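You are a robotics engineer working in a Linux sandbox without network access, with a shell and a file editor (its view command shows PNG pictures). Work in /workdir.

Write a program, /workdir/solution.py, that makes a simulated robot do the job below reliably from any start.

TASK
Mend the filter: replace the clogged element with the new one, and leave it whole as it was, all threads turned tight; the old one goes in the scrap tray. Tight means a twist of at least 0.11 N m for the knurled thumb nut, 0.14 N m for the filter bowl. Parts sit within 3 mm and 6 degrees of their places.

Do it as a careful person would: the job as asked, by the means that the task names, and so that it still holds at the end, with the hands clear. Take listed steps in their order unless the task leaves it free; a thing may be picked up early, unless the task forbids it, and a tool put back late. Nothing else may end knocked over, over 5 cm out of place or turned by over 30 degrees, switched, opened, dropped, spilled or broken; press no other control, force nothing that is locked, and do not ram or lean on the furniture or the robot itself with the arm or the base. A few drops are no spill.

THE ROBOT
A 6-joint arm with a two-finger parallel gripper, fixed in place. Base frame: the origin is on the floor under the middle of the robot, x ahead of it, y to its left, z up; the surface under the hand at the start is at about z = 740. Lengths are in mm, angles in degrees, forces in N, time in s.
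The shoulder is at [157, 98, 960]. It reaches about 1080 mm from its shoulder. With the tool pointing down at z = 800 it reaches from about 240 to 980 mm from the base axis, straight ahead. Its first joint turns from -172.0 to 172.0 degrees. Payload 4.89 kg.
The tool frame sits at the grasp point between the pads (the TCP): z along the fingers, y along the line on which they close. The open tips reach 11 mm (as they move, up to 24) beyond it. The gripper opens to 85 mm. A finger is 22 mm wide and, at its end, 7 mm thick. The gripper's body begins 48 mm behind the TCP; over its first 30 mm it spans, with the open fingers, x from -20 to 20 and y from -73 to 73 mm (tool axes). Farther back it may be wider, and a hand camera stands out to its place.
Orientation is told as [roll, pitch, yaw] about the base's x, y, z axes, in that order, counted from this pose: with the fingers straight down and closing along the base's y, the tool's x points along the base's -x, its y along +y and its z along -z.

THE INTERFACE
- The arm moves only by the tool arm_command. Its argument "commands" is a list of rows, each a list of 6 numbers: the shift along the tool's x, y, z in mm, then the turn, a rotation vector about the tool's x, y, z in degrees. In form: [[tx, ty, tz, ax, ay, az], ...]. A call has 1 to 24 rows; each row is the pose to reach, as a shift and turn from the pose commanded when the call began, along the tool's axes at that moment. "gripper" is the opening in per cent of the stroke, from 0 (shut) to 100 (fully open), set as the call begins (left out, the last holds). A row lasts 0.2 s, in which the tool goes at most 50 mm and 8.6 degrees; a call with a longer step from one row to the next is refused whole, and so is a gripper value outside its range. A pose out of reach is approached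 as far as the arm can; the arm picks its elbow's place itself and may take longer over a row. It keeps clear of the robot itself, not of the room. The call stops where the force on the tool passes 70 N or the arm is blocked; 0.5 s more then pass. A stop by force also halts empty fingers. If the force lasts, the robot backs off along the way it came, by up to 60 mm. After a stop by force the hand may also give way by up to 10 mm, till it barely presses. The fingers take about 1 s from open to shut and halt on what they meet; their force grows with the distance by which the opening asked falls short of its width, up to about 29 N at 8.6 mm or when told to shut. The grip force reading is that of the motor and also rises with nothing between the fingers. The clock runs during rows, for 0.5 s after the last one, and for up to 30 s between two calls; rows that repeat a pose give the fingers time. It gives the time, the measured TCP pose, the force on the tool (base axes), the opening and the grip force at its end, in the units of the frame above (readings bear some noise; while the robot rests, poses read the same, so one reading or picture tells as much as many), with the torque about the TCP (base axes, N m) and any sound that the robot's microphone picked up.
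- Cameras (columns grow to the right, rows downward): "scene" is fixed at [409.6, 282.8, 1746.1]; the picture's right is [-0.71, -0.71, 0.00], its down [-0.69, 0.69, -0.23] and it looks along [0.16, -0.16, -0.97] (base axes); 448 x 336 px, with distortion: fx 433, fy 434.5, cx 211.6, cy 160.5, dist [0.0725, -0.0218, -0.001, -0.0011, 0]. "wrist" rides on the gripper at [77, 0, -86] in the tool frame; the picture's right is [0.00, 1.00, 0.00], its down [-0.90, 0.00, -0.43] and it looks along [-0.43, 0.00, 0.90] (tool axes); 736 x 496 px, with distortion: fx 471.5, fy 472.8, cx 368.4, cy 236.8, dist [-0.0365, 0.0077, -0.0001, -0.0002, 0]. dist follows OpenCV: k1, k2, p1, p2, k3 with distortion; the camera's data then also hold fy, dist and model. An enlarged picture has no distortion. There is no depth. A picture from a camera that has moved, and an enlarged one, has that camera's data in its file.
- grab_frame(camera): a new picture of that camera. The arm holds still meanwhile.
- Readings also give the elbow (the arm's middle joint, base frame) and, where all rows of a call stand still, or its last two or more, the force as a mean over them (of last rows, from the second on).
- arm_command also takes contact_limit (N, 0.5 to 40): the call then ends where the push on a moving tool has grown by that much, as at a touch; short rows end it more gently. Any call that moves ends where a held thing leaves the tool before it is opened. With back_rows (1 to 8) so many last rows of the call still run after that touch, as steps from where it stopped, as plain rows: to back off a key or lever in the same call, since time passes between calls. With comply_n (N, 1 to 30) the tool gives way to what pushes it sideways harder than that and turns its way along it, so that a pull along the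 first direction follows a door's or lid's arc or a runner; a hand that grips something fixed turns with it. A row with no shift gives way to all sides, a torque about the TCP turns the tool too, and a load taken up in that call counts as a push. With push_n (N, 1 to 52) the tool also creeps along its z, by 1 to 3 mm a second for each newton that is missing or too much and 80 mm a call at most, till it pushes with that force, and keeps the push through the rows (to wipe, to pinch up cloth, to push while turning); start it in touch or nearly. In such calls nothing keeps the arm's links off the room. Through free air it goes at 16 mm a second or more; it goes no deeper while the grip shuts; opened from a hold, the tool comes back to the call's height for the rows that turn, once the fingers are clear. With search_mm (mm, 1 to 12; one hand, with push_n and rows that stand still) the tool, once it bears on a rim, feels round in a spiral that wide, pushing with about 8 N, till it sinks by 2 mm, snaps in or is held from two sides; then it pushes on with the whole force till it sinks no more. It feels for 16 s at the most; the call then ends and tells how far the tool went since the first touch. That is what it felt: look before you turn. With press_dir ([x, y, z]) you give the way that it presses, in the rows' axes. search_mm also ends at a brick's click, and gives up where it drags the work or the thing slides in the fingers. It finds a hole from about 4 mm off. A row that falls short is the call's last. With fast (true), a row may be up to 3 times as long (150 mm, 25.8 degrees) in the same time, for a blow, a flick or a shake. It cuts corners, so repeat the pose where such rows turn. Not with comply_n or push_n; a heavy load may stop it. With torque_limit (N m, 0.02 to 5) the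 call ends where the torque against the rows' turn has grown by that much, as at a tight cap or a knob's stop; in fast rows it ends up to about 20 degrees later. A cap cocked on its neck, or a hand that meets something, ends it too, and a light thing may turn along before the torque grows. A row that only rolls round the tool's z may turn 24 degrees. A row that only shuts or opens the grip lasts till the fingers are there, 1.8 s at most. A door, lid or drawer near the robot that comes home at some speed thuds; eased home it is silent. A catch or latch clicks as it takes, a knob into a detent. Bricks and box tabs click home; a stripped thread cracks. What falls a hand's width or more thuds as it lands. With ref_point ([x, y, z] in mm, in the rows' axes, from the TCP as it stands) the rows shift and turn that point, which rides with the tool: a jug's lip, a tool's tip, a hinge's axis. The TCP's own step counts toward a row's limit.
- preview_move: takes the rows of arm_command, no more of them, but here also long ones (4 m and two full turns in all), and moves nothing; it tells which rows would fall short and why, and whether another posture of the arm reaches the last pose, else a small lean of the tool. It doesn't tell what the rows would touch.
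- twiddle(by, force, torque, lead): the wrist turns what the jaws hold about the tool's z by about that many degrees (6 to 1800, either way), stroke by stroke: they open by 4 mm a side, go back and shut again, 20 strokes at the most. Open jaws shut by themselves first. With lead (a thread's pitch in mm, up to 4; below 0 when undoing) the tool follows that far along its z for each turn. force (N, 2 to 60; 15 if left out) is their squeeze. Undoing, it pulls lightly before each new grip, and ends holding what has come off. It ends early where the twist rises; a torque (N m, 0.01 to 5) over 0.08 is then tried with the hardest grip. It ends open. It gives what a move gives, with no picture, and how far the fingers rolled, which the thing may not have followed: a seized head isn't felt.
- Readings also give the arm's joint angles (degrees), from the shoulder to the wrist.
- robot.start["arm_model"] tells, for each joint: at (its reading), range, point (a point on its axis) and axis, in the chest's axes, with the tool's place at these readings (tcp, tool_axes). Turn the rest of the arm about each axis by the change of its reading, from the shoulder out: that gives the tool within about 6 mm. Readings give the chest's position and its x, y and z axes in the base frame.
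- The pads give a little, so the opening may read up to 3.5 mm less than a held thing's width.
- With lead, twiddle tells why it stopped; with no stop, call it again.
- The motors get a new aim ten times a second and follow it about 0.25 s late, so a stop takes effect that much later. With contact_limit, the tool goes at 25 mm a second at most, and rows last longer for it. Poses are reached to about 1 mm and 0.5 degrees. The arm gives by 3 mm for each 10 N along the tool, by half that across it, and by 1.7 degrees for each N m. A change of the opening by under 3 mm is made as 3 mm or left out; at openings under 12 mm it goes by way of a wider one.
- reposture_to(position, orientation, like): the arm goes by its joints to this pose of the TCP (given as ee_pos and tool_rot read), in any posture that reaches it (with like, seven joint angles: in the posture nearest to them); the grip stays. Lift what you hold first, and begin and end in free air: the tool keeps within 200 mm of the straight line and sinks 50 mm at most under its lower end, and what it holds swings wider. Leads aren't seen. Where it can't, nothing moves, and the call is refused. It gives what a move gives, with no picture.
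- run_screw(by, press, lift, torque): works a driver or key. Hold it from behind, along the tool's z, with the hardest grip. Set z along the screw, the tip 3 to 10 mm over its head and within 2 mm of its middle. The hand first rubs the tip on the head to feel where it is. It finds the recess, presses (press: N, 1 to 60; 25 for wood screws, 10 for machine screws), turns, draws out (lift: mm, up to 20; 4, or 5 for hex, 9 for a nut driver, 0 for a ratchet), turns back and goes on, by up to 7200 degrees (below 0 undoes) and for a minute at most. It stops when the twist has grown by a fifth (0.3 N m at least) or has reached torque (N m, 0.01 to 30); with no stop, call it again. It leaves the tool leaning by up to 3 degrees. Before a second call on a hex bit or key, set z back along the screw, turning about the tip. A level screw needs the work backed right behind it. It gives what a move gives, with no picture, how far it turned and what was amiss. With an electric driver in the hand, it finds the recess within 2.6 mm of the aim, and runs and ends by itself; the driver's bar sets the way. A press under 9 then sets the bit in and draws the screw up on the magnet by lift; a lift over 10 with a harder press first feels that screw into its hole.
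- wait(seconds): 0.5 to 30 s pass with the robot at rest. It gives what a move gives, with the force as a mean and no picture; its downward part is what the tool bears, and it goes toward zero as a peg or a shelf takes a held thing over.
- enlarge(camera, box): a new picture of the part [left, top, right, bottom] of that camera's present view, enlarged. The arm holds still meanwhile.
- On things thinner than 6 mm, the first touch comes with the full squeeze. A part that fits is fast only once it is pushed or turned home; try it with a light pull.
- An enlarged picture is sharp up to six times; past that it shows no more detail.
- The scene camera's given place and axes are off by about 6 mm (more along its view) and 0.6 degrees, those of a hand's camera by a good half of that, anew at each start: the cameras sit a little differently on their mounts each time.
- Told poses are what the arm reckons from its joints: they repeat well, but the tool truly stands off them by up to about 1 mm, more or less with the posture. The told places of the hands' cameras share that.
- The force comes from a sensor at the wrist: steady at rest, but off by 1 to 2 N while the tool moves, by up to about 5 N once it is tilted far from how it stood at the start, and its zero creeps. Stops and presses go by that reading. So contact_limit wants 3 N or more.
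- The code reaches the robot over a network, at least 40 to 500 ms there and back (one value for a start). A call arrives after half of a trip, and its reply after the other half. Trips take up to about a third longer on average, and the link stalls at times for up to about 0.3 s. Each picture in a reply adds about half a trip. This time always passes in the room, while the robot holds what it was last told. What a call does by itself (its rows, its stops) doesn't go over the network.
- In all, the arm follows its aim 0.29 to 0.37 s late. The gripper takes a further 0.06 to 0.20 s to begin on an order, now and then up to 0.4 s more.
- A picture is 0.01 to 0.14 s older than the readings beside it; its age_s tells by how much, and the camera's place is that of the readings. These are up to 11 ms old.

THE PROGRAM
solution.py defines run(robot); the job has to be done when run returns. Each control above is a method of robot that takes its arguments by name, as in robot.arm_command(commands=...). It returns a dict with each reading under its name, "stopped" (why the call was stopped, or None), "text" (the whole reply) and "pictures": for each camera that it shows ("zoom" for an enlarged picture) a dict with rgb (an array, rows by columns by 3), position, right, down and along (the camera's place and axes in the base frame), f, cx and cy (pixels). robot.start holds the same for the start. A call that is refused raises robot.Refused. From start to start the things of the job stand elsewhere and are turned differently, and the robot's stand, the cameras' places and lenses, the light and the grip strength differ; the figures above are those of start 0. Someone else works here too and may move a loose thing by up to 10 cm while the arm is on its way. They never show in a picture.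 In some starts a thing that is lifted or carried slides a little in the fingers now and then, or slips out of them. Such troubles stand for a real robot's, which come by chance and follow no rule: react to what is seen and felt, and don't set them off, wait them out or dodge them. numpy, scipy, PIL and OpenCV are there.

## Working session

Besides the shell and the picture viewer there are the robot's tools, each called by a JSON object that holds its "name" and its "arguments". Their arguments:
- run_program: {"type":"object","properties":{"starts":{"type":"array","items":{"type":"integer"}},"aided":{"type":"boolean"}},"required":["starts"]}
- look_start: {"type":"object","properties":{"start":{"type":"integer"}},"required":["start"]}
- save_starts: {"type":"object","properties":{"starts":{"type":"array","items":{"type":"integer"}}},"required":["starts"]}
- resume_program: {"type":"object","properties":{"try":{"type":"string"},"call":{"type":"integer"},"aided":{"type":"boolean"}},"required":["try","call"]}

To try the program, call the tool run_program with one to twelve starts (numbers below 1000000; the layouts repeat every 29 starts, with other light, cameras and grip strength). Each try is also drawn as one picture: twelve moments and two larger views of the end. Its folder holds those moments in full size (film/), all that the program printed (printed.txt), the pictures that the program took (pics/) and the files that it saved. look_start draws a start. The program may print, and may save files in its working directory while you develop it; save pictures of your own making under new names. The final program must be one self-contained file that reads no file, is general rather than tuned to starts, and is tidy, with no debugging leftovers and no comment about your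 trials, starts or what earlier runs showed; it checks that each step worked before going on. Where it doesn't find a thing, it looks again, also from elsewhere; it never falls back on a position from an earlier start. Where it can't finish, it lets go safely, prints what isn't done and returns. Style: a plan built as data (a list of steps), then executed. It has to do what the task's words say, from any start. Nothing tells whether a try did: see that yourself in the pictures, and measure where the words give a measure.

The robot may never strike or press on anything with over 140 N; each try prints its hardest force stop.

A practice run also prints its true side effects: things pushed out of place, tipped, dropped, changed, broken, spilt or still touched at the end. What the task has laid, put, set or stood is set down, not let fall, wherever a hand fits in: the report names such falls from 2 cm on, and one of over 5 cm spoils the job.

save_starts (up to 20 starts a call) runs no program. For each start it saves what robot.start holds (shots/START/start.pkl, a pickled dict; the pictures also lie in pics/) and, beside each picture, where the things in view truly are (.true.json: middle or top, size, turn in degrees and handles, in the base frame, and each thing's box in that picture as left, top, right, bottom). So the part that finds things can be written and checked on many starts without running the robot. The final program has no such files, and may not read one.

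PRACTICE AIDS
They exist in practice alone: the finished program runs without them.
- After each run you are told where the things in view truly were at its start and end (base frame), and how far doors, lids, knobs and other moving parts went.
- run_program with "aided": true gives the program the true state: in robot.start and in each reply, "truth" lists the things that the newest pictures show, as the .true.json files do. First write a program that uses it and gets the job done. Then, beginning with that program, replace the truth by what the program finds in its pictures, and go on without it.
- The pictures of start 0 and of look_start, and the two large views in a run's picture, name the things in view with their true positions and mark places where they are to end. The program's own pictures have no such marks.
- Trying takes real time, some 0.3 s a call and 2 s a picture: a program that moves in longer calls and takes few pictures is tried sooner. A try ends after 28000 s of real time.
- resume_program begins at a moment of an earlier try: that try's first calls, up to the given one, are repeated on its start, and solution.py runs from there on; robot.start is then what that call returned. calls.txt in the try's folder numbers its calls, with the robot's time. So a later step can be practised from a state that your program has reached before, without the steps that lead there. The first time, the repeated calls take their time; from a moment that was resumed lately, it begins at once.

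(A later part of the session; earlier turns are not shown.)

View /workdir/runs/016_start0/film.png

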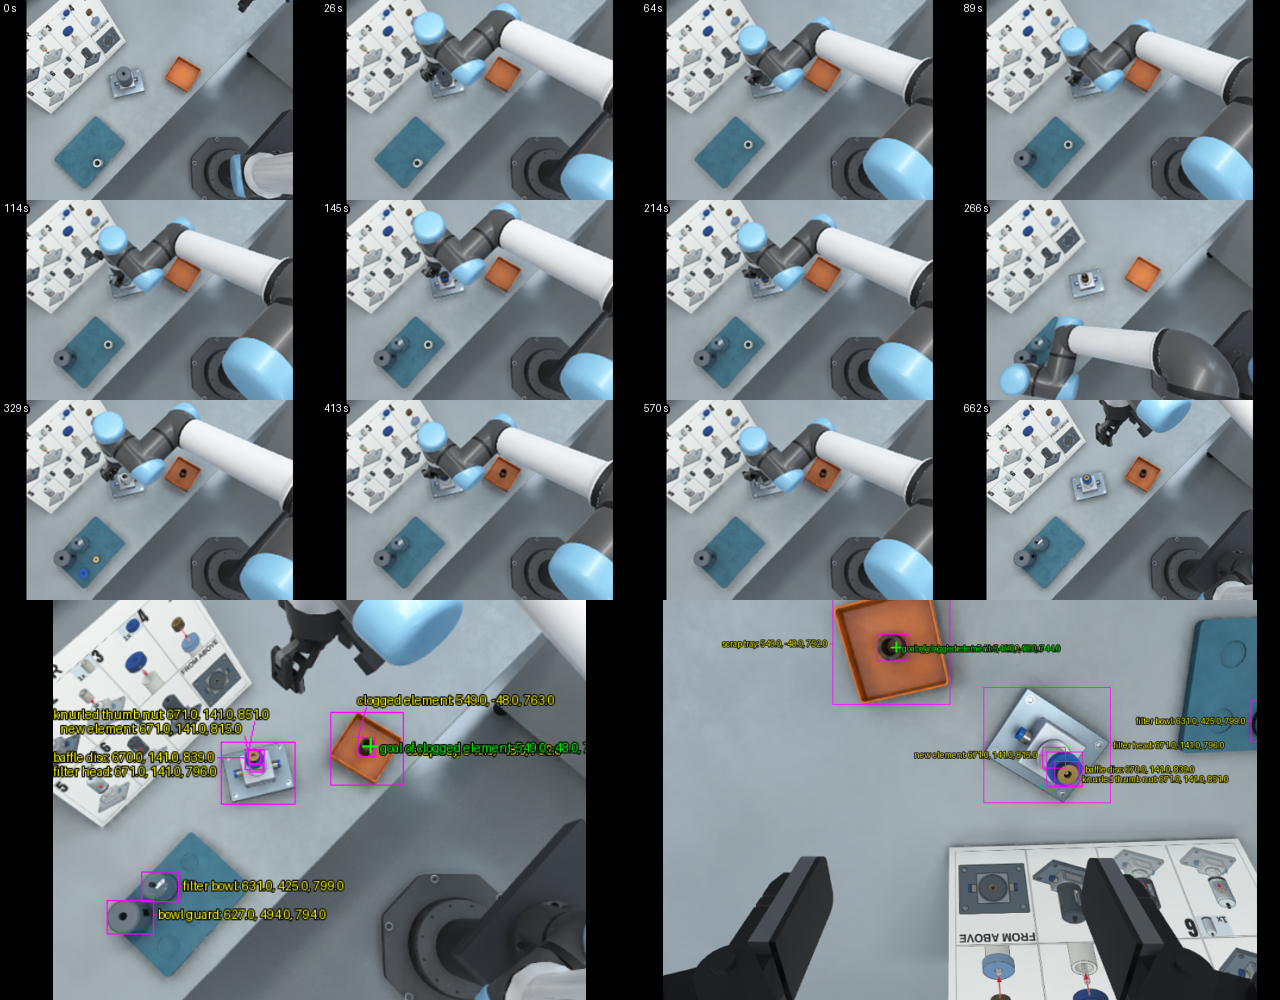

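```bash
cd /workdir; cut -c1-170 runs/016_start0/log.txt | sed -n 200,600p | grep -v "TRUE" 
```

```text
  < sight service board True [590.3 422.1 740.0 tilt 0 yaw -87] 0.77
  < sight new element True [553.1 356.0 752.3 tilt 1 yaw 0] 0.97
  114 t236 549.0 424.7 793.8 r -0.3 -0.7 0.2 F -0.1 0.3 -0.4 T 0.0 w 22.0
  115 t237 548.9 424.5 783.8 r -0.3 -0.6 0.2 F -0.1 0.0 -0.1 T 0.01 w 22.0
  116 t239 549.5 425.1 779.2 r 0.2 -0.6 -0.1 F 0.3 0.1 0.1 T 0.0 w 22.0 stopped in row 6: touch
  117 t240 549.5 425.1 779.2 r 0.2 -0.7 -0.1 F 0.2 0.0 0.1 T 0.0 w 36.0
  118 t242 549.4 425.2 824.0 r 0.2 -0.7 -0.1 F -0.2 0.3 -1.0 T -0.03 w 36.0
  119 t243 549.5 425.3 917.5 r 0.0 -0.6 -0.1 F 0.0 0.0 -0.8 T -0.03 w 36.0
   120 PIC park-nut_line_up
  < sight thumb nut True [549.2 425.2 752.8 tilt 0 yaw -160] 0.94
  < sight new element True [553.3 355.8 752.3 tilt 1 yaw 0] 0.97
  < sight filter bowl False [630.7 424.5 751.8 tilt 0 yaw 149] 0.60
 ===== lift off the baffle at call 120 cpu 6 mount [ 1.27 -3.4  -5.98 -0.68  0.02  0.07]
 > take_off baffle
  121 t245 549.4 425.2 924.7 r 0.0 -0.5 -0.1 F 0.0 0.4 -0.9 T -0.03 w 36.0
  122 t248 686.2 139.4 925.9 r -0.1 -0.1 -0.1 F -0.1 0.6 -0.3 T 0.0 w 50.0
   123 PIC park-baffle_line_up
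  < sight filter head True [686.1 139.1 740.0 tilt 0 yaw -122] 0.80
  124 t249 686.1 139.3 875.7 r -0.1 -0.1 -0.1 F -0.1 0.1 0.1 T 0.01 w 50.0
  125 t251 686.0 139.1 860.0 r -0.1 -0.1 -0.1 F -0.1 0.0 0.4 T 0.0 w 50.0
  126 t252 686.0 139.1 860.0 r -0.1 -0.1 -0.1 F -0.3 -0.0 0.7 T 0.0 w 36.0
  127 t255 685.9 139.5 870.0 r -0.1 -0.1 -0.1 F -0.3 0.3 -1.1 T -0.01 w 36.0
  128 t257 686.4 138.7 919.0 r 0.2 0.1 -0.1 F 0.0 0.2 -0.8 T -0.03 w 36.0
 > set_down service board .
  129 t260 545.7 489.6 919.0 r 0.0 0.1 0.4 F 0.1 -0.7 -0.6 T -0.02 w 36.0
   130 PIC park-baffle_line_up
   < measure_grasp baffle -0.37 -0.06 26.01 lean 0.00 match 0.71
  < sight service board True [590.0 421.7 740.0 tilt 0 yaw -87] 0.78
  < sight new element True [552.6 355.8 752.4 tilt 1 yaw 0] 0.95
  < sight thumb nut True [548.7 425.2 752.8 tilt 0 yaw -160] 0.93
  131 t262 545.9 489.5 793.8 r 0.2 0.0 -0.1 F -0.2 -0.1 0.1 T 0.0 w 36.0
  132 t264 546.0 489.5 784.4 r 0.1 0.0 -0.1 F 0.1 -0.3 -0.1 T 0.01 w 36.0
  133 t266 546.2 489.8 777.9 r 0.1 0.0 -0.1 F -0.4 -0.2 0.3 T 0.03 w 36.0 stopped in row 7: touch
  134 t267 546.1 489.8 777.9 r 0.1 0.0 -0.1 F -0.4 -0.2 0.1 T 0.03 w 50.0
  135 t268 546.3 490.1 823.1 r 0.0 0.1 -0.1 F -0.2 -0.6 -1.0 T -0.02 w 50.0
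  136 t270 546.5 490.3 917.2 r -0.1 0.1 -0.1 F -0.1 0.0 -0.9 T -0.03 w 50.0
   137 PIC park-baffle_line_up
  < sight baffle True [546.2 489.9 751.9 tilt 0 yaw -122] 0.94
  < sight new element True [552.6 355.9 752.4 tilt 1 yaw 0] 0.95
  < sight bowl guard True [626.8 493.6 752.4 tilt 0 yaw -122] 0.84
  < sight thumb nut True [548.7 425.3 752.8 tilt 0 yaw -160] 0.93
 ===== put the clogged element in the scrap tray at call 137 cpu 7 mount [ 1.27 -3.4  -5.98 -0.68  0.02  0.07]
 > take_off clogged element
  138 t271 546.4 490.3 924.3 r -0.1 0.2 -0.1 F -0.2 -0.2 -0.6 T 0.0 w 50.0
  139 t274 687.2 139.2 927.0 r -0.2 -0.1 0.0 F 0.1 0.5 -0.6 T -0.01 w 42.0
   140 PIC scrap-clogged_line_up
  < sight filter head True [686.2 139.0 740.0 tilt 0 yaw -122] 0.79
  141 t276 686.3 139.6 864.8 r -0.2 -0.2 0.0 F 0.5 -0.4 0.0 T 0.02 w 42.0
  142 t278 686.8 139.6 834.0 r -0.2 -0.2 0.0 F 0.2 -0.5 -0.3 T 0.01 w 42.0
  143 t280 687.1 139.5 834.0 r 0.1 0.1 0.0 F 0.1 -0.3 -0.0 T -0.02 w 28.0
  144 t282 686.6 139.6 844.3 r 0.1 0.1 0.0 F 0.3 -0.1 -0.5 T -0.01 w 28.0
  145 t285 686.2 139.0 931.0 r 0.1 0.1 0.0 F 0.0 -0.5 -1.1 T -0.02 w 28.0
 > set_down scrap tray .
  146 t287 546.0 -49.7 930.3 r 0.0 0.1 0.0 F -0.1 0.4 -0.2 T 0.0 w 28.0
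   147 PIC scrap-clogged_line_up
   < measure_grasp clogged element 0.77 -0.14 38.00 lean 0.02 match 0.74
  < sight scrap tray True [548.9 -48.5 740.0 tilt 0 yaw 102] 0.87
  148 t289 550.7 -49.3 798.2 r 0.0 0.1 0.0 F -0.2 -0.4 0.2 T 0.02 w 28.0
  149 t291 550.0 -48.5 787.8 r 0.0 0.1 0.0 F -0.1 -0.3 -0.3 T 0.01 w 28.0
  150 t293 550.3 -48.5 781.7 r 0.0 0.1 0.0 F -0.4 0.2 0.2 T 0.01 w 28.0 stopped in row 7: touch
  151 t294 550.4 -48.5 781.7 r 0.0 0.1 0.0 F -0.3 0.3 0.1 T 0.01 w 42.0
  152 t295 549.6 -48.2 826.7 r 0.0 -0.1 0.0 F -0.4 0.1 -0.5 T -0.01 w 42.0
  153 t297 548.9 -48.8 916.8 r 0.0 -0.1 0.0 F -0.1 -0.2 -0.9 T -0.02 w 42.0
   154 PIC scrap-clogged_line_up
  < sight clogged element True [549.2 -48.8 743.7 tilt 1 yaw -122] 0.94
 ===== fit the new element at call 154 cpu 7 mount [ 1.27 -3.4  -5.98 -0.68  0.02  0.07]
 > pick_up new element
  155 t300 550.6 356.2 916.9 r 0.0 0.0 0.0 F -0.2 -0.4 -0.6 T -0.01 w 85.2
   156 PIC put_on-new_line_up
  < sight new element True [553.7 355.7 752.4 tilt 1 yaw 0] 0.98
  < sight bowl guard True [627.9 493.5 752.4 tilt 0 yaw -122] 0.72
  < sight filter bowl True [631.5 425.0 751.8 tilt 0 yaw 149] 0.64
  < sight thumb nut True [549.7 425.0 752.8 tilt 0 yaw -160] 0.93
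  < sight baffle True [547.3 489.9 751.9 tilt 0 yaw -122] 0.93
  < best_grasp <553.7 355.7 790.4 y0 p0.0> 10.00
  157 t302 553.6 355.2 830.3 r 0.1 0.0 0.0 F -0.2 -0.2 0.1 T -0.01 w 52.4
   158 PIC put_on-new_pick_up
  < sight new element True [553.7 356.0 752.4 tilt 1 yaw 0] 0.92
  159 t304 553.6 355.4 822.3 r 0.1 0.0 0.0 F -0.5 -0.5 0.0 T 0.0 w 42.4
  160 t307 553.7 355.9 790.5 r 0.1 0.0 0.0 F -0.5 -0.3 0.1 T 0.01 w 42.4
  161 t308 553.6 356.0 790.6 r -0.2 -0.4 0.0 F -0.0 -0.0 0.4 T 0.0 w 28.0
  162 t310 553.4 356.0 810.3 r -0.2 -0.3 0.0 F -0.3 -0.4 -0.8 T -0.03 w 28.0
 > offer new element .
  163 t311 553.8 356.2 931.1 r -0.2 -0.3 0.0 F -0.4 -0.5 -1.0 T -0.03 w 28.0
  164 t313 687.4 139.2 930.0 r 0.1 0.5 0.0 F -0.2 0.7 -0.4 T -0.01 w 28.0
  165 t314 686.3 139.1 907.9 r 0.1 0.5 0.0 F 0.0 0.1 0.1 T 0.0 w 28.0
   166 PIC put_on-new_line_up
   < measure_grasp new element -0.02 -0.12 38.11 lean 0.43 match 0.59
  < sight filter head True [686.3 139.0 740.0 tilt 0 yaw -122] 0.79
  167 t316 687.3 139.6 895.4 r 0.1 0.5 0.0 F -0.1 -0.1 0.1 T -0.01 w 28.0
  168 t321 687.0 139.2 841.3 r 0.1 0.5 0.0 F -0.4 -0.4 -0.3 T 0.0 w 28.0
  169 t323 686.9 139.2 834.8 r 0.1 0.5 0.0 F -0.3 0.0 0.2 T 0.0 w 28.0 stopped in row 9: touch
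 < offer 0.69
 170 t325 686.9 139.2 834.8 r 0.1 0.5 0.0 F -0.3 -0.1 -0.1 T 0.0 w 41.6
 171 t327 686.7 139.5 916.8 r 0.1 0.4 0.0 F -0.2 -0.4 -1.0 T -0.02 w 41.6
 > shows_fitted new element 2.50
  172 t329 686.0 139.0 925.0 r -0.3 0.1 0.0 F -0.5 0.1 -1.2 T -0.03 w 84.8
   173 PIC put_on-new_line_up
  < sight filter head True [686.2 139.0 740.0 tilt 0 yaw -122] 0.80
 < shows_fitted True
 ===== fit the baffle at call 173 cpu 8 mount [ 1.27 -3.4  -5.98 -0.68  0.02  0.07]
 > pick_up baffle
  174 t332 545.7 490.3 916.4 r -0.2 0.1 0.0 F -0.3 -0.8 -0.1 T -0.01 w 84.8
   175 PIC put_on-baffle_line_up
  < sight baffle True [546.1 489.9 751.9 tilt 0 yaw -122] 0.94
  < sight bowl guard True [626.9 493.8 752.4 tilt 0 yaw -122] 0.83
  < sight filter bowl True [630.8 423.7 751.8 tilt 0 yaw 149] 0.63
  < sight thumb nut True [548.7 425.4 752.7 tilt 0 yaw -160] 0.93
  < best_grasp <546.1 489.9 777.9 y0 p0.0> 10.00
  176 t334 545.5 489.4 807.6 r 0.1 -0.2 0.0 F 0.0 -0.3 -0.1 T -0.02 w 60.0
   177 PIC put_on-baffle_pick_up
  < sight baffle True [546.3 489.9 751.9 tilt 0 yaw -122] 0.88
  178 t336 545.9 489.4 799.7 r 0.1 -0.2 0.0 F -0.1 -0.6 0.2 T 0.01 w 49.6
  179 t338 546.1 490.3 778.3 r -0.2 0.1 0.0 F -0.2 -0.1 -0.2 T 0.0 w 49.6
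  180 t340 546.1 490.3 778.2 r -0.2 0.1 0.0 F -0.1 -0.1 -0.2 T 0.01 w 36.0
  181 t342 546.0 490.2 798.0 r -0.2 0.1 0.0 F -0.1 -0.6 -0.6 T -0.02 w 36.0
 > offer baffle .
  182 t343 546.0 489.8 919.1 r -0.2 0.1 0.0 F -0.2 -0.5 -1.0 T -0.03 w 36.0
  183 t346 686.9 138.9 917.4 r 0.5 0.1 0.0 F -0.3 -0.1 -0.1 T -0.01 w 36.0
  184 t347 686.8 139.0 895.1 r 0.1 -0.2 0.0 F 0.1 -0.2 0.2 T 0.0 w 36.0
   185 PIC put_on-baffle_line_up
   < measure_grasp baffle -1.76 -0.14 27.81 lean -0.75 match 0.67
  < sight filter head True [686.2 139.4 740.0 tilt 0 yaw -122] 0.77
  186 t348 684.7 139.4 885.7 r -0.3 -0.6 0.0 F 0.2 -0.5 0.0 T -0.01 w 36.0
  187 t351 684.7 139.7 867.9 r 0.1 -1.0 0.0 F 0.3 -0.5 0.1 T 0.02 w 36.0
  188 t353 684.8 139.9 861.4 r 0.1 -1.0 0.0 F 1.2 -0.7 -0.4 T 0.02 w 36.0 stopped in row 9: touch
 < offer -0.38
 189 t354 684.1 140.3 862.5 r 0.1 -1.0 0.0 F 0.4 -0.7 -0.2 T 0.01 w 50.0
 190 t356 684.5 139.9 917.6 r 0.1 -1.0 0.0 F 0.1 -0.2 -0.4 T -0.03 w 50.0
 > shows_fitted baffle 2.50
  191 t357 685.9 139.7 924.8 r -0.3 0.2 0.0 F -0.1 -0.1 -1.1 T -0.03 w 84.8
   192 PIC put_on-baffle_line_up
  < sight filter head True [686.1 139.1 740.0 tilt 0 yaw -122] 0.79
 < shows_fitted True
 ===== screw the thumb nut tight at call 192 cpu 8 mount [ 1.27 -3.4  -5.98 -0.68  0.02  0.07]
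 > pick_up thumb nut
  193 t360 547.8 425.1 917.7 r 0.0 0.5 0.0 F 0.5 -1.0 -0.3 T -0.01 w 84.8
   194 PIC put_on-nut_line_up
  < sight thumb nut True [549.1 425.1 752.7 tilt 0 yaw -160] 0.95
  < sight bowl guard True [627.1 493.8 752.5 tilt 0 yaw -122] 0.68
  < sight filter bowl True [631.2 424.2 751.8 tilt 1 yaw 149] 0.61
  < best_grasp <549.1 425.1 779.7 y0 p0.0> 10.00
  195 t362 548.9 425.4 810.3 r 0.0 -0.1 0.0 F 0.0 -0.5 0.0 T 0.0 w 46.0
   196 PIC put_on-nut_pick_up
  < sight thumb nut True [548.8 425.4 752.7 tilt 0 yaw -160] 0.78
  197 t364 549.7 424.7 802.3 r 0.0 -0.1 0.0 F 0.0 -0.1 0.0 T 0.0 w 36.0
  198 t366 548.8 425.3 779.1 r 0.0 -0.1 0.0 F 0.1 -0.2 0.0 T -0.01 w 36.0
  199 t368 548.8 425.3 779.1 r 0.0 -0.1 0.0 F 0.1 -0.3 0.0 T 0.01 w 22.0
  200 t370 549.0 425.6 799.1 r 0.0 -0.1 0.0 F 0.4 -0.4 -1.0 T -0.03 w 22.0
 > offer thumb nut .
  201 t371 549.2 425.2 920.0 r 0.0 -0.1 0.0 F 0.4 -0.6 -1.4 T -0.03 w 22.0
  202 t376 688.0 139.0 919.4 r 0.1 -0.9 160.7 F 0.5 0.3 -0.4 T -0.01 w 22.0
  203 t377 687.4 139.2 897.0 r 0.0 -0.4 160.6 F 0.0 -0.5 0.2 T 0.02 w 22.0
   204 PIC put_on-nut_line_up
   < measure_grasp thumb nut -2.74 -0.09 32.61 lean -2.09 match 0.83
  < sight filter head True [685.9 139.6 740.0 tilt 0 yaw -122] 0.80
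  205 t378 690.0 138.2 890.1 r -0.2 -2.1 160.7 F -0.3 -0.4 -0.1 T 0.01 w 22.0
  206 t379 689.9 138.6 890.8 r 0.2 -2.3 160.1 F -0.2 -0.4 -0.6 T -0.02 w 22.0
  207 t382 688.9 138.4 881.0 r 0.2 -2.4 160.1 F -0.9 0.3 0.3 T -0.02 w 22.0 stopped in row 12: touch
 < offer 3.53
 > screw_on thumb nut
  208 t383 688.9 138.3 881.0 r 0.0 -2.3 160.1 F -2.4 2.4 0.8 T -0.02 w 22.0
  209 t391 685.5 139.6 880.9 r 0.2 1.8 -24.0 F 3.0 -2.6 -0.8 T 0.01 w 22.0
  210 t395 689.1 139.7 880.3 r -1.7 -1.6 -159.6 F -3.5 -1.9 3.6 T 0.01 w 22.0
  211 t396 688.9 140.1 880.3 r -0.4 -1.6 -159.9 F -1.0 1.5 -4.3 T -0.02 w 22.0
  212 t398 688.9 140.1 880.2 r -0.3 -1.5 -159.9 F -2.2 1.4 1.5 T 0.01 w 22.0
  213 t402 689.8 139.6 879.1 r 1.2 -1.0 160.9 F 0.2 -0.3 -0.5 T -0.01 w 30.8
  214 t403 686.0 139.5 879.6 r 0.0 0.2 161.0 F 0.5 -0.5 -0.4 T -0.01 w 30.8
  215 t409 686.3 139.2 878.9 r 0.0 0.1 -159.5 F 0.6 -0.5 0.0 T 0.01 w 22.0
  216 t413 686.4 139.4 878.6 r 0.0 0.1 160.3 F 0.4 -1.0 -0.3 T -0.01 w 30.8
  217 t414 685.9 140.1 879.0 r -0.1 0.1 160.3 F 0.2 -0.7 -0.2 T -0.01 w 30.8
  218 t421 685.9 139.0 877.9 r 0.2 -0.1 -159.3 F -1.1 -2.6 0.1 T 0.0 w 22.0
  219 t425 686.1 139.9 877.6 r 0.2 -0.1 160.8 F -0.2 -0.5 0.0 T -0.01 w 30.8
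  220 t426 686.2 139.9 877.7 r 0.2 -0.1 160.8 F 0.0 -0.3 -0.2 T -0.01 w 30.8
  221 t432 686.0 139.4 877.1 r 0.2 0.0 -159.9 F 2.9 -2.3 2.6 T 0.03 w 22.0
  222 t437 686.1 139.6 876.5 r -0.1 -0.1 161.1 F 0.4 -0.3 -0.2 T 0.0 w 30.8
  223 t438 686.1 139.5 876.6 r -0.1 -0.1 161.0 F 0.1 -0.3 -0.1 T 0.01 w 30.8
  224 t444 686.1 139.3 875.7 r 0.1 0.2 -159.7 F 3.1 -2.9 0.0 T 0.01 w 22.0
  225 t448 686.0 139.7 875.7 r -0.1 0.1 160.6 F 0.4 -0.6 -0.2 T 0.0 w 30.8
  226 t449 686.0 139.7 875.7 r -0.1 0.1 160.5 F 0.4 -0.6 -0.3 T 0.0 w 30.8
  227 t455 686.1 139.0 874.9 r 0.0 -0.1 -159.5 F 0.8 -0.5 -0.1 T 0.0 w 22.0
  228 t459 686.2 139.2 874.7 r 0.2 0.0 160.8 F 0.0 -0.4 0.2 T 0.0 w 30.8
  229 t460 685.3 140.0 874.8 r 0.2 0.0 160.7 F 0.2 -0.4 0.0 T -0.01 w 30.8
  230 t466 687.8 139.2 874.6 r 0.1 -0.4 -18.9 F 6.5 -1.6 0.0 T 0.0 w 22.0
  231 t469 686.6 138.5 874.4 r 0.1 -0.1 -77.8 F 0.2 1.0 0.6 T -0.07 w 22.0 stopped in row 10: the torque grew by the amount asked
  > tighten thumb nut
   232 t470 686.7 138.5 874.4 r 0.1 -0.1 -76.8 F 0.5 1.4 0.4 T -0.03 w 22.0
   233 t471 686.6 138.5 874.4 r 0.0 -0.1 -79.1 F 0.3 0.1 0.1 T 0.09 w 22.0
   234 t472 686.6 138.5 874.4 r 0.0 -0.2 -81.5 F -0.1 -0.5 0.6 T 0.1 w 22.0
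   235 t473 686.6 138.5 874.4 r 0.0 -0.1 -83.9 F -0.6 -0.3 0.4 T 0.11 w 22.0
   236 t474 686.5 138.5 874.4 r 0.0 -0.2 -86.4 F 0.8 -0.1 -0.3 T 0.13 w 22.0
   237 t475 686.5 138.5 874.4 r 0.1 -0.2 -88.7 F 0.2 -0.2 -0.1 T 0.16 w 22.0
   238 t476 686.4 138.5 874.4 r 0.0 -0.2 -91.1 F 0.2 -0.4 -0.4 T 0.16 w 22.0
   239 t477 686.4 138.5 874.4 r 0.0 -0.1 -94.0 F 0.1 -0.6 0.3 T 0.16 w 22.0
   240 t478 686.4 138.6 874.4 r 0.0 -0.2 -96.2 F 0.2 0.0 0.2 T 0.16 w 22.0
   241 t479 686.2 138.3 874.4 r 0.2 -0.4 -98.9 F -0.2 -0.5 -0.1 T 0.17 w 22.0
 242 t480 686.3 138.4 874.5 r 0.4 -0.1 -99.1 F 0.5 -0.4 0.0 T 0.0 w 36.0
 243 t482 686.4 138.3 916.9 r 0.4 -0.1 -99.1 F 0.2 -0.4 -0.9 T -0.01 w 36.0
 > shows_fitted thumb nut 2.50
  244 t483 686.5 138.1 925.3 r -0.3 -0.3 -99.1 F 0.7 -0.3 -0.6 T -0.03 w 36.0
  245 t486 686.1 139.3 925.5 r 0.0 0.1 -0.3 F 0.3 -0.6 -0.2 T 0.0 w 85.2
   246 PIC put_on-nut_line_up
  < sight filter head True [686.6 138.9 740.0 tilt 0 yaw -122] 0.80
 < shows_fitted True
 ===== screw the bowl tight at call 246 cpu 9 mount [ 1.27 -3.4  -5.98 -0.68  0.02  0.07]
 > pick_up filter bowl
  247 t489 630.3 424.1 916.6 r 0.0 -0.2 0.2 F 0.6 -0.3 0.0 T -0.02 w 85.2
   248 PIC put_on-bowl_line_up
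  < sight filter bowl True [630.9 425.4 751.8 tilt 1 yaw 149] 0.56
  < sight bowl guard True [627.5 494.5 752.4 tilt 0 yaw -122] 0.70
  < best_grasp <630.9 425.4 817.8 y-60 p0.0> 9.40
  249 t492 630.9 425.1 916.8 r 0.0 0.1 -60.1 F 0.3 -0.4 -0.3 T -0.01 w 73.2
  250 t493 631.3 425.1 883.8 r 0.0 0.1 -60.1 F 0.4 -0.8 0.3 T 0.0 w 73.2
   251 PIC put_on-bowl_pick_up
  < sight filter bowl True [631.6 424.0 751.8 tilt 1 yaw 149] 0.52
  252 t496 630.3 424.4 875.7 r 0.0 0.1 -60.1 F 0.2 -0.1 0.5 T -0.01 w 63.2
  253 t500 630.7 424.9 819.4 r 0.0 0.1 -60.1 F 0.5 -0.5 0.6 T 0.02 w 63.2
  254 t502 630.5 424.9 819.5 r 0.0 0.1 -60.1 F 0.4 -0.4 0.8 T 0.02 w 48.8
  255 t504 630.6 425.0 839.1 r 0.0 0.1 -60.1 F 0.5 -0.3 -0.9 T -0.02 w 48.8
 > offer filter bowl .
  256 t505 630.4 425.0 959.0 r 0.0 0.1 -60.1 F 0.5 -0.3 -0.7 T -0.03 w 48.8
  257 t511 677.4 189.1 959.3 r 0.2 0.8 123.6 F 0.1 0.1 -0.8 T -0.01 w 48.8
  258 t513 686.5 139.2 960.2 r -0.1 1.0 161.6 F 0.5 0.0 -0.6 T -0.01 w 48.8
  259 t514 686.7 138.6 942.3 r -0.1 1.0 161.5 F 0.3 -0.2 0.1 T 0.0 w 48.8
   260 PIC put_on-bowl_line_up
   < measure_grasp filter bowl -0.11 -0.13 73.61 lean 0.02 match 0.66
  < sight filter head True [686.3 138.9 740.0 tilt 0 yaw -122] 0.85
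  < sight clogged element True [546.7 -48.9 743.6 tilt 1 yaw -122] 0.91
  ! offer Trouble('the filter bowl has slid in the fingers')
 > recover the filter bowl has slid in the fingers
  261 t516 686.6 138.7 959.4 r -0.1 1.0 161.5 F 0.3 -0.8 -1.2 T -0.02 w 48.8
 > set_down service board .
  262 t521 635.4 390.8 958.8 r -0.1 0.4 -16.4 F 1.0 -0.9 -0.5 T -0.01 w 48.8
  263 t523 630.1 424.1 958.8 r 0.2 -0.2 -39.8 F 0.3 -0.7 0.1 T -0.01 w 48.8
   264 PIC put_on-bowl_line_up
   < measure_grasp filter bowl -0.05 -0.09 73.56 lean -0.00 match 0.66
  < sight service board True [590.2 422.7 740.0 tilt 0 yaw -87] 0.65
  < sight bowl guard True [627.2 494.5 752.4 tilt 0 yaw -122] 0.77
  265 t525 629.9 424.5 841.8 r -0.2 -0.2 -40.3 F 0.2 -0.2 0.1 T 0.0 w 48.8
  266 t527 629.7 424.5 831.2 r -0.2 0.2 -39.9 F 1.0 -0.3 0.1 T 0.02 w 48.8
  267 t528 630.1 424.4 827.6 r -0.2 0.2 -39.9 F 0.5 -0.3 0.8 T 0.0 w 48.8 stopped in row 5: touch
  268 t530 630.1 424.4 827.6 r -0.2 0.2 -39.9 F 0.5 -0.2 0.6 T 0.01 w 62.8
  269 t531 629.3 424.3 872.7 r 0.3 0.1 -39.9 F 0.0 -0.1 -0.1 T -0.02 w 62.8
  270 t532 629.5 424.3 917.4 r 0.1 0.1 -39.9 F 0.3 -0.2 -0.4 T 0.0 w 62.8
   271 PIC put_on-bowl_line_up
  < sight filter bowl True [629.6 424.3 754.0 tilt 1 yaw 169] 0.55
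  < sight bowl guard True [627.4 494.2 752.4 tilt 0 yaw -122] 0.73
 > pick_up filter bowl
  272 t535 629.5 424.4 917.4 r 0.1 0.0 -0.1 F 0.4 -0.1 -0.4 T -0.01 w 85.2
   273 PIC put_on-bowl_line_up
  < sight filter bowl True [628.8 424.5 754.1 tilt 1 yaw 169] 0.55
  < sight bowl guard True [627.3 494.3 752.3 tilt 0 yaw -122] 0.71
  < best_grasp <628.8 424.5 820.1 y-60 p0.0> 9.40
  274 t538 629.4 424.5 917.4 r 0.0 0.1 -60.0 F 0.3 -0.2 0.2 T -0.01 w 73.2
  275 t540 628.8 424.0 885.7 r 0.0 0.1 -59.9 F 0.5 -0.2 0.2 T 0.01 w 73.2
   276 PIC put_on-bowl_pick_up
  < sight filter bowl True [629.4 424.2 754.1 tilt 1 yaw 169] 0.53
  277 t541 628.8 424.1 877.5 r 0.0 0.1 -59.9 F 0.1 -0.1 0.3 T 0.0 w 63.2
  278 t546 629.8 424.2 822.1 r 0.1 0.1 -59.9 F 0.2 -0.3 0.6 T 0.02 w 63.2
  279 t548 629.8 424.2 822.2 r 0.1 -0.3 -59.9 F 0.2 -0.3 0.5 T 0.01 w 48.8
  280 t549 629.4 424.2 841.8 r 0.1 -0.3 -59.9 F 0.4 -0.3 -0.5 T -0.01 w 48.8
 > offer filter bowl .
  281 t551 629.9 424.2 959.4 r 0.1 -0.3 -59.9 F 0.1 -0.1 -0.6 T -0.04 w 48.8
  282 t556 674.6 188.6 958.2 r 0.1 0.5 123.0 F 0.5 0.4 -0.6 T 0.0 w 48.8
  283 t558 685.4 139.3 958.7 r 0.1 0.5 161.8 F 0.3 0.3 0.4 T -0.02 w 48.8
  284 t559 685.5 139.2 942.3 r 0.1 0.5 161.8 F 0.3 -0.4 0.2 T -0.02 w 48.8
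   285 PIC put_on-bowl_line_up
   < measure_grasp filter bowl 1.12 -0.02 66.21 lean 0.40 match 0.61
  < sight filter head True [686.3 138.9 740.0 tilt 0 yaw -122] 0.85
  < sight clogged element True [546.8 -48.7 743.6 tilt 1 yaw -122] 0.91
  286 t561 684.5 139.2 930.2 r 0.1 0.4 160.5 F -0.2 -0.2 0.1 T 0.01 w 48.8
  287 t566 685.1 139.4 871.1 r 0.1 0.4 160.5 F 0.1 0.0 0.4 T -0.01 w 48.8
  288 t568 684.8 139.3 863.1 r 0.1 0.4 160.5 F 0.4 -0.3 0.1 T 0.02 w 48.8
  289 t570 685.5 139.5 859.9 r 0.1 0.4 160.5 F 1.5 -1.0 0.4 T 0.0 w 48.8 stopped in row 5: touch
 < offer 7.70
 > recover the filter bowl does not go onto the filter
  290 t572 684.4 139.5 959.7 r -0.3 0.4 160.4 F 0.1 -0.4 -0.4 T -0.03 w 48.8
 > offer filter bowl .
  291 t573 683.9 139.0 942.2 r -0.3 0.4 160.4 F 0.1 -0.3 0.4 T 0.02 w 48.8
   292 PIC put_on-bowl_line_up
   < measure_grasp filter bowl 1.12 -0.13 66.24 lean 0.39 match 0.61
  < sight filter head True [683.2 139.0 740.0 tilt 0 yaw -123] 0.85
  < sight clogged element True [546.8 -48.8 743.6 tilt 1 yaw -122] 0.72
  293 t575 681.0 138.9 930.4 r -0.3 0.4 160.4 F 0.4 -0.1 0.5 T 0.02 w 48.8
  294 t580 681.7 139.5 870.5 r 0.2 0.2 160.4 F 0.2 -0.1 0.2 T 0.02 w 48.8
  295 t582 682.2 139.5 863.1 r 0.2 0.2 160.4 F 0.3 -0.1 0.5 T 0.02 w 48.8
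  296 t583 681.8 139.3 859.9 r 0.1 0.2 160.4 F -0.1 -0.2 0.9 T 0.01 w 48.8 stopped in row 5: touch
 < offer 7.66
 > recover the filter bowl does not go onto the filter
  297 t586 681.4 139.5 959.4 r -0.3 0.4 160.4 F 0.2 -0.4 -0.6 T -0.03 w 48.8
 > offer filter bowl .
  298 t587 681.1 138.8 941.7 r -0.1 0.7 160.4 F 0.4 -0.4 0.6 T 0.0 w 48.8
   299 PIC put_on-bowl_line_up
   < measure_grasp filter bowl 1.24 -0.22 66.25 lean 0.30 match 0.59
  < sight filter head True [681.2 140.1 740.0 tilt 0 yaw -123] 0.84
  < sight clogged element True [547.0 -48.9 743.6 tilt 1 yaw -122] 0.91
  300 t588 679.2 140.6 930.7 r 0.0 0.6 160.4 F 0.5 -0.4 0.1 T 0.01 w 48.8
  301 t594 679.7 140.7 871.0 r 0.0 0.6 160.4 F 0.2 0.0 0.1 T 0.01 w 48.8
  302 t595 679.7 140.9 863.3 r -0.2 0.2 160.4 F 0.5 -0.2 0.3 T 0.01 w 48.8
  303 t597 680.0 140.6 860.0 r 0.2 0.0 160.4 F 0.7 0.2 0.8 T 0.01 w 48.8 stopped in row 5: touch
```

```bash
cd /workdir; grep -n "TRUE filter head" runs/016_start0/log.txt
```

```text
1:       TRUE filter head 686 140 796 yaw -121 tilt 0
546:        TRUE filter head 686 139 796 yaw -121 tilt 0
553:        TRUE filter head 683 140 796 yaw -122 tilt 0
572:        TRUE filter head 682 139 796 yaw -122 tilt 0
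580:        TRUE filter head 681 141 796 yaw -122 tilt 0
599:        TRUE filter head 680 141 796 yaw -122 tilt 0
606:        TRUE filter head 677 140 796 yaw -122 tilt 0
648:        TRUE filter head 673 140 796 yaw -122 tilt 0
673:        TRUE filter head 671 141 796 yaw -121 tilt 0
```

```bash
cd /workdir; cut -c1-170 runs/016_start0/log.txt | awk '/fit the baffle/,/214 t403/' | grep -v "sight"; echo ......; cut -c1-170 runs/016_start0/log.txt | awk '/screw the bowl tight at/,/ 298 t587/' | grep -v "sight" | awk '/254 t502/,0'
```

```text
 ===== fit the baffle at call 173 cpu 8 mount [ 1.27 -3.4  -5.98 -0.68  0.02  0.07]
 > pick_up baffle
  174 t332 545.7 490.3 916.4 r -0.2 0.1 0.0 F -0.3 -0.8 -0.1 T -0.01 w 84.8
   175 PIC put_on-baffle_line_up
  < best_grasp <546.1 489.9 777.9 y0 p0.0> 10.00
  176 t334 545.5 489.4 807.6 r 0.1 -0.2 0.0 F 0.0 -0.3 -0.1 T -0.02 w 60.0
   177 PIC put_on-baffle_pick_up
  178 t336 545.9 489.4 799.7 r 0.1 -0.2 0.0 F -0.1 -0.6 0.2 T 0.01 w 49.6
  179 t338 546.1 490.3 778.3 r -0.2 0.1 0.0 F -0.2 -0.1 -0.2 T 0.0 w 49.6
  180 t340 546.1 490.3 778.2 r -0.2 0.1 0.0 F -0.1 -0.1 -0.2 T 0.01 w 36.0
  181 t342 546.0 490.2 798.0 r -0.2 0.1 0.0 F -0.1 -0.6 -0.6 T -0.02 w 36.0
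        TRUE baffle disc 546 490 777 yaw -125 tilt 0
 > offer baffle .
  182 t343 546.0 489.8 919.1 r -0.2 0.1 0.0 F -0.2 -0.5 -1.0 T -0.03 w 36.0
        TRUE baffle disc 546 490 898 yaw -125 tilt 0
  183 t346 686.9 138.9 917.4 r 0.5 0.1 0.0 F -0.3 -0.1 -0.1 T -0.01 w 36.0
        TRUE baffle disc 687 139 896 yaw -125 tilt 1
  184 t347 686.8 139.0 895.1 r 0.1 -0.2 0.0 F 0.1 -0.2 0.2 T 0.0 w 36.0
        TRUE baffle disc 687 139 874 yaw -125 tilt 0
   185 PIC put_on-baffle_line_up
   < measure_grasp baffle -1.76 -0.14 27.81 lean -0.75 match 0.67
  186 t348 684.7 139.4 885.7 r -0.3 -0.6 0.0 F 0.2 -0.5 0.0 T -0.01 w 36.0
        TRUE baffle disc 685 140 865 yaw -125 tilt 1
  187 t351 684.7 139.7 867.9 r 0.1 -1.0 0.0 F 0.3 -0.5 0.1 T 0.02 w 36.0
        TRUE baffle disc 685 140 847 yaw -125 tilt 1
  188 t353 684.8 139.9 861.4 r 0.1 -1.0 0.0 F 1.2 -0.7 -0.4 T 0.02 w 36.0 stopped in row 9: touch
        TRUE baffle disc 685 140 841 yaw -125 tilt 1
 < offer -0.38
 189 t354 684.1 140.3 862.5 r 0.1 -1.0 0.0 F 0.4 -0.7 -0.2 T 0.01 w 50.0
       TRUE baffle disc 685 140 840 yaw -125 tilt 0
 190 t356 684.5 139.9 917.6 r 0.1 -1.0 0.0 F 0.1 -0.2 -0.4 T -0.03 w 50.0
 > shows_fitted baffle 2.50
  191 t357 685.9 139.7 924.8 r -0.3 0.2 0.0 F -0.1 -0.1 -1.1 T -0.03 w 84.8
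   192 PIC put_on-baffle_line_up
 < shows_fitted True
 ===== screw the thumb nut tight at call 192 cpu 8 mount [ 1.27 -3.4  -5.98 -0.68  0.02  0.07]
 > pick_up thumb nut
  193 t360 547.8 425.1 917.7 r 0.0 0.5 0.0 F 0.5 -1.0 -0.3 T -0.01 w 84.8
   194 PIC put_on-nut_line_up
  < best_grasp <549.1 425.1 779.7 y0 p0.0> 10.00
  195 t362 548.9 425.4 810.3 r 0.0 -0.1 0.0 F 0.0 -0.5 0.0 T 0.0 w 46.0
   196 PIC put_on-nut_pick_up
  197 t364 549.7 424.7 802.3 r 0.0 -0.1 0.0 F 0.0 -0.1 0.0 T 0.0 w 36.0
  198 t366 548.8 425.3 779.1 r 0.0 -0.1 0.0 F 0.1 -0.2 0.0 T -0.01 w 36.0
  199 t368 548.8 425.3 779.1 r 0.0 -0.1 0.0 F 0.1 -0.3 0.0 T 0.01 w 22.0
        TRUE knurled thumb nut 549 425 759 yaw 156 tilt 0
  200 t370 549.0 425.6 799.1 r 0.0 -0.1 0.0 F 0.4 -0.4 -1.0 T -0.03 w 22.0
        TRUE knurled thumb nut 549 425 778 yaw 156 tilt 0
 > offer thumb nut .
  201 t371 549.2 425.2 920.0 r 0.0 -0.1 0.0 F 0.4 -0.6 -1.4 T -0.03 w 22.0
        TRUE knurled thumb nut 550 425 899 yaw 156 tilt 0
  202 t376 688.0 139.0 919.4 r 0.1 -0.9 160.7 F 0.5 0.3 -0.4 T -0.01 w 22.0
        TRUE knurled thumb nut 687 139 896 yaw -39 tilt 1
  203 t377 687.4 139.2 897.0 r 0.0 -0.4 160.6 F 0.0 -0.5 0.2 T 0.02 w 22.0
        TRUE knurled thumb nut 686 140 873 yaw -39 tilt 1
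   204 PIC put_on-nut_line_up
   < measure_grasp thumb nut -2.74 -0.09 32.61 lean -2.09 match 0.83
  205 t378 690.0 138.2 890.1 r -0.2 -2.1 160.7 F -0.3 -0.4 -0.1 T 0.01 w 22.0
        TRUE knurled thumb nut 688 139 866 yaw -39 tilt 2
  206 t379 689.9 138.6 890.8 r 0.2 -2.3 160.1 F -0.2 -0.4 -0.6 T -0.02 w 22.0
        TRUE knurled thumb nut 688 139 867 yaw -40 tilt 2
  207 t382 688.9 138.4 881.0 r 0.2 -2.4 160.1 F -0.9 0.3 0.3 T -0.02 w 22.0 stopped in row 12: touch
        TRUE new element 687 140 815 yaw -107 tilt 0
        TRUE baffle disc 686 140 840 yaw -124 tilt 0
        TRUE knurled thumb nut 686 140 857 yaw -39 tilt 0
 < offer 3.53
 > screw_on thumb nut
  208 t383 688.9 138.3 881.0 r 0.0 -2.3 160.1 F -2.4 2.4 0.8 T -0.02 w 22.0
  209 t391 685.5 139.6 880.9 r 0.2 1.8 -24.0 F 3.0 -2.6 -0.8 T 0.01 w 22.0
  210 t395 689.1 139.7 880.3 r -1.7 -1.6 -159.6 F -3.5 -1.9 3.6 T 0.01 w 22.0
  211 t396 688.9 140.1 880.3 r -0.4 -1.6 -159.9 F -1.0 1.5 -4.3 T -0.02 w 22.0
  212 t398 688.9 140.1 880.2 r -0.3 -1.5 -159.9 F -2.2 1.4 1.5 T 0.01 w 22.0
  213 t402 689.8 139.6 879.1 r 1.2 -1.0 160.9 F 0.2 -0.3 -0.5 T -0.01 w 30.8
  214 t403 686.0 139.5 879.6 r 0.0 0.2 161.0 F 0.5 -0.5 -0.4 T -0.01 w 30.8
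......
  254 t502 630.5 424.9 819.5 r 0.0 0.1 -60.1 F 0.4 -0.4 0.8 T 0.02 w 48.8
        TRUE filter bowl 630 425 799 yaw -91 tilt 0
  255 t504 630.6 425.0 839.1 r 0.0 0.1 -60.1 F 0.5 -0.3 -0.9 T -0.02 w 48.8
        TRUE filter bowl 630 425 815 yaw -91 tilt 0
 > offer filter bowl .
  256 t505 630.4 425.0 959.0 r 0.0 0.1 -60.1 F 0.5 -0.3 -0.7 T -0.03 w 48.8
        TRUE filter bowl 630 425 934 yaw -91 tilt 0
  257 t511 677.4 189.1 959.3 r 0.2 0.8 123.6 F 0.1 0.1 -0.8 T -0.01 w 48.8
        TRUE filter bowl 677 189 930 yaw 93 tilt 1
  258 t513 686.5 139.2 960.2 r -0.1 1.0 161.6 F 0.5 0.0 -0.6 T -0.01 w 48.8
        TRUE filter bowl 687 139 931 yaw 131 tilt 1
  259 t514 686.7 138.6 942.3 r -0.1 1.0 161.5 F 0.3 -0.2 0.1 T 0.0 w 48.8
        TRUE filter bowl 687 139 913 yaw 130 tilt 1
   260 PIC put_on-bowl_line_up
   < measure_grasp filter bowl -0.11 -0.13 73.61 lean 0.02 match 0.66
  ! offer Trouble('the filter bowl has slid in the fingers')
 > recover the filter bowl has slid in the fingers
  261 t516 686.6 138.7 959.4 r -0.1 1.0 161.5 F 0.3 -0.8 -1.2 T -0.02 w 48.8
        TRUE filter bowl 687 139 930 yaw 130 tilt 1
 > set_down service board .
  262 t521 635.4 390.8 958.8 r -0.1 0.4 -16.4 F 1.0 -0.9 -0.5 T -0.01 w 48.8
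        TRUE filter bowl 635 391 930 yaw -47 tilt 0
  263 t523 630.1 424.1 958.8 r 0.2 -0.2 -39.8 F 0.3 -0.7 0.1 T -0.01 w 48.8
        TRUE filter bowl 629 424 930 yaw -71 tilt 0
   264 PIC put_on-bowl_line_up
   < measure_grasp filter bowl -0.05 -0.09 73.56 lean -0.00 match 0.66
  265 t525 629.9 424.5 841.8 r -0.2 -0.2 -40.3 F 0.2 -0.2 0.1 T 0.0 w 48.8
        TRUE filter bowl 629 425 812 yaw -71 tilt 0
  266 t527 629.7 424.5 831.2 r -0.2 0.2 -39.9 F 1.0 -0.3 0.1 T 0.02 w 48.8
        TRUE filter bowl 629 425 802 yaw -71 tilt 0
  267 t528 630.1 424.4 827.6 r -0.2 0.2 -39.9 F 0.5 -0.3 0.8 T 0.0 w 48.8 stopped in row 5: touch
        TRUE filter bowl 629 425 799 yaw -71 tilt 0
  268 t530 630.1 424.4 827.6 r -0.2 0.2 -39.9 F 0.5 -0.2 0.6 T 0.01 w 62.8
  269 t531 629.3 424.3 872.7 r 0.3 0.1 -39.9 F 0.0 -0.1 -0.1 T -0.02 w 62.8
  270 t532 629.5 424.3 917.4 r 0.1 0.1 -39.9 F 0.3 -0.2 -0.4 T 0.0 w 62.8
   271 PIC put_on-bowl_line_up
 > pick_up filter bowl
  272 t535 629.5 424.4 917.4 r 0.1 0.0 -0.1 F 0.4 -0.1 -0.4 T -0.01 w 85.2
   273 PIC put_on-bowl_line_up
  < best_grasp <628.8 424.5 820.1 y-60 p0.0> 9.40
  274 t538 629.4 424.5 917.4 r 0.0 0.1 -60.0 F 0.3 -0.2 0.2 T -0.01 w 73.2
  275 t540 628.8 424.0 885.7 r 0.0 0.1 -59.9 F 0.5 -0.2 0.2 T 0.01 w 73.2
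   276 PIC put_on-bowl_pick_up
  277 t541 628.8 424.1 877.5 r 0.0 0.1 -59.9 F 0.1 -0.1 0.3 T 0.0 w 63.2
  278 t546 629.8 424.2 822.1 r 0.1 0.1 -59.9 F 0.2 -0.3 0.6 T 0.02 w 63.2
  279 t548 629.8 424.2 822.2 r 0.1 -0.3 -59.9 F 0.2 -0.3 0.5 T 0.01 w 48.8
  280 t549 629.4 424.2 841.8 r 0.1 -0.3 -59.9 F 0.4 -0.3 -0.5 T -0.01 w 48.8
        TRUE filter bowl 629 425 818 yaw -71 tilt 0
 > offer filter bowl .
  281 t551 629.9 424.2 959.4 r 0.1 -0.3 -59.9 F 0.1 -0.1 -0.6 T -0.04 w 48.8
        TRUE filter bowl 629 425 936 yaw -71 tilt 0
  282 t556 674.6 188.6 958.2 r 0.1 0.5 123.0 F 0.5 0.4 -0.6 T 0.0 w 48.8
        TRUE filter bowl 675 188 935 yaw 112 tilt 1
  283 t558 685.4 139.3 958.7 r 0.1 0.5 161.8 F 0.3 0.3 0.4 T -0.02 w 48.8
        TRUE filter bowl 686 139 935 yaw 151 tilt 1
  284 t559 685.5 139.2 942.3 r 0.1 0.5 161.8 F 0.3 -0.4 0.2 T -0.02 w 48.8
        TRUE filter bowl 686 139 919 yaw 151 tilt 1
   285 PIC put_on-bowl_line_up
   < measure_grasp filter bowl 1.12 -0.02 66.21 lean 0.40 match 0.61
  286 t561 684.5 139.2 930.2 r 0.1 0.4 160.5 F -0.2 -0.2 0.1 T 0.01 w 48.8
        TRUE filter bowl 685 139 907 yaw 149 tilt 1
  287 t566 685.1 139.4 871.1 r 0.1 0.4 160.5 F 0.1 0.0 0.4 T -0.01 w 48.8
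        TRUE filter bowl 686 139 848 yaw 149 tilt 1
  288 t568 684.8 139.3 863.1 r 0.1 0.4 160.5 F 0.4 -0.3 0.1 T 0.02 w 48.8
        TRUE filter bowl 685 139 840 yaw 149 tilt 1
  289 t570 685.5 139.5 859.9 r 0.1 0.4 160.5 F 1.5 -1.0 0.4 T 0.0 w 48.8 stopped in row 5: touch
        TRUE filter head 686 139 796 yaw -121 tilt 0
        TRUE new element 687 139 815 yaw -107 tilt 0
        TRUE knurled thumb nut 686 139 851 yaw -48 tilt 0
        TRUE filter bowl 686 139 837 yaw 149 tilt 0
 < offer 7.70
 > recover the filter bowl does not go onto the filter
  290 t572 684.4 139.5 959.7 r -0.3 0.4 160.4 F 0.1 -0.4 -0.4 T -0.03 w 48.8
        TRUE filter head 683 140 796 yaw -122 tilt 0
        TRUE new element 683 140 815 yaw -108 tilt 0
        TRUE baffle disc 683 140 839 yaw -125 tilt 0
        TRUE knurled thumb nut 683 140 851 yaw -49 tilt 0
        TRUE filter bowl 685 140 936 yaw 149 tilt 0
 > offer filter bowl .
  291 t573 683.9 139.0 942.2 r -0.3 0.4 160.4 F 0.1 -0.3 0.4 T 0.02 w 48.8
        TRUE filter bowl 685 139 919 yaw 149 tilt 0
   292 PIC put_on-bowl_line_up
   < measure_grasp filter bowl 1.12 -0.13 66.24 lean 0.39 match 0.61
  293 t575 681.0 138.9 930.4 r -0.3 0.4 160.4 F 0.4 -0.1 0.5 T 0.02 w 48.8
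        TRUE filter bowl 682 139 907 yaw 149 tilt 0
  294 t580 681.7 139.5 870.5 r 0.2 0.2 160.4 F 0.2 -0.1 0.2 T 0.02 w 48.8
        TRUE filter bowl 682 139 847 yaw 149 tilt 0
  295 t582 682.2 139.5 863.1 r 0.2 0.2 160.4 F 0.3 -0.1 0.5 T 0.02 w 48.8
        TRUE filter bowl 682 139 840 yaw 149 tilt 0
  296 t583 681.8 139.3 859.9 r 0.1 0.2 160.4 F -0.1 -0.2 0.9 T 0.01 w 48.8 stopped in row 5: touch
        TRUE filter head 682 139 796 yaw -122 tilt 0
        TRUE new element 683 139 815 yaw -108 tilt 0
        TRUE baffle disc 682 140 839 yaw -125 tilt 0
        TRUE knurled thumb nut 682 139 851 yaw -49 tilt 0
        TRUE filter bowl 682 139 837 yaw 149 tilt 0
 < offer 7.66
 > recover the filter bowl does not go onto the filter
  297 t586 681.4 139.5 959.4 r -0.3 0.4 160.4 F 0.2 -0.4 -0.6 T -0.03 w 48.8
        TRUE filter head 681 141 796 yaw -122 tilt 0
        TRUE new element 681 141 815 yaw -108 tilt 0
        TRUE baffle disc 681 141 839 yaw -125 tilt 0
        TRUE knurled thumb nut 681 141 851 yaw -49 tilt 0
        TRUE filter bowl 682 140 936 yaw 149 tilt 0
 > offer filter bowl .
  298 t587 681.1 138.8 941.7 r -0.1 0.7 160.4 F 0.4 -0.4 0.6 T 0.0 w 48.8
```

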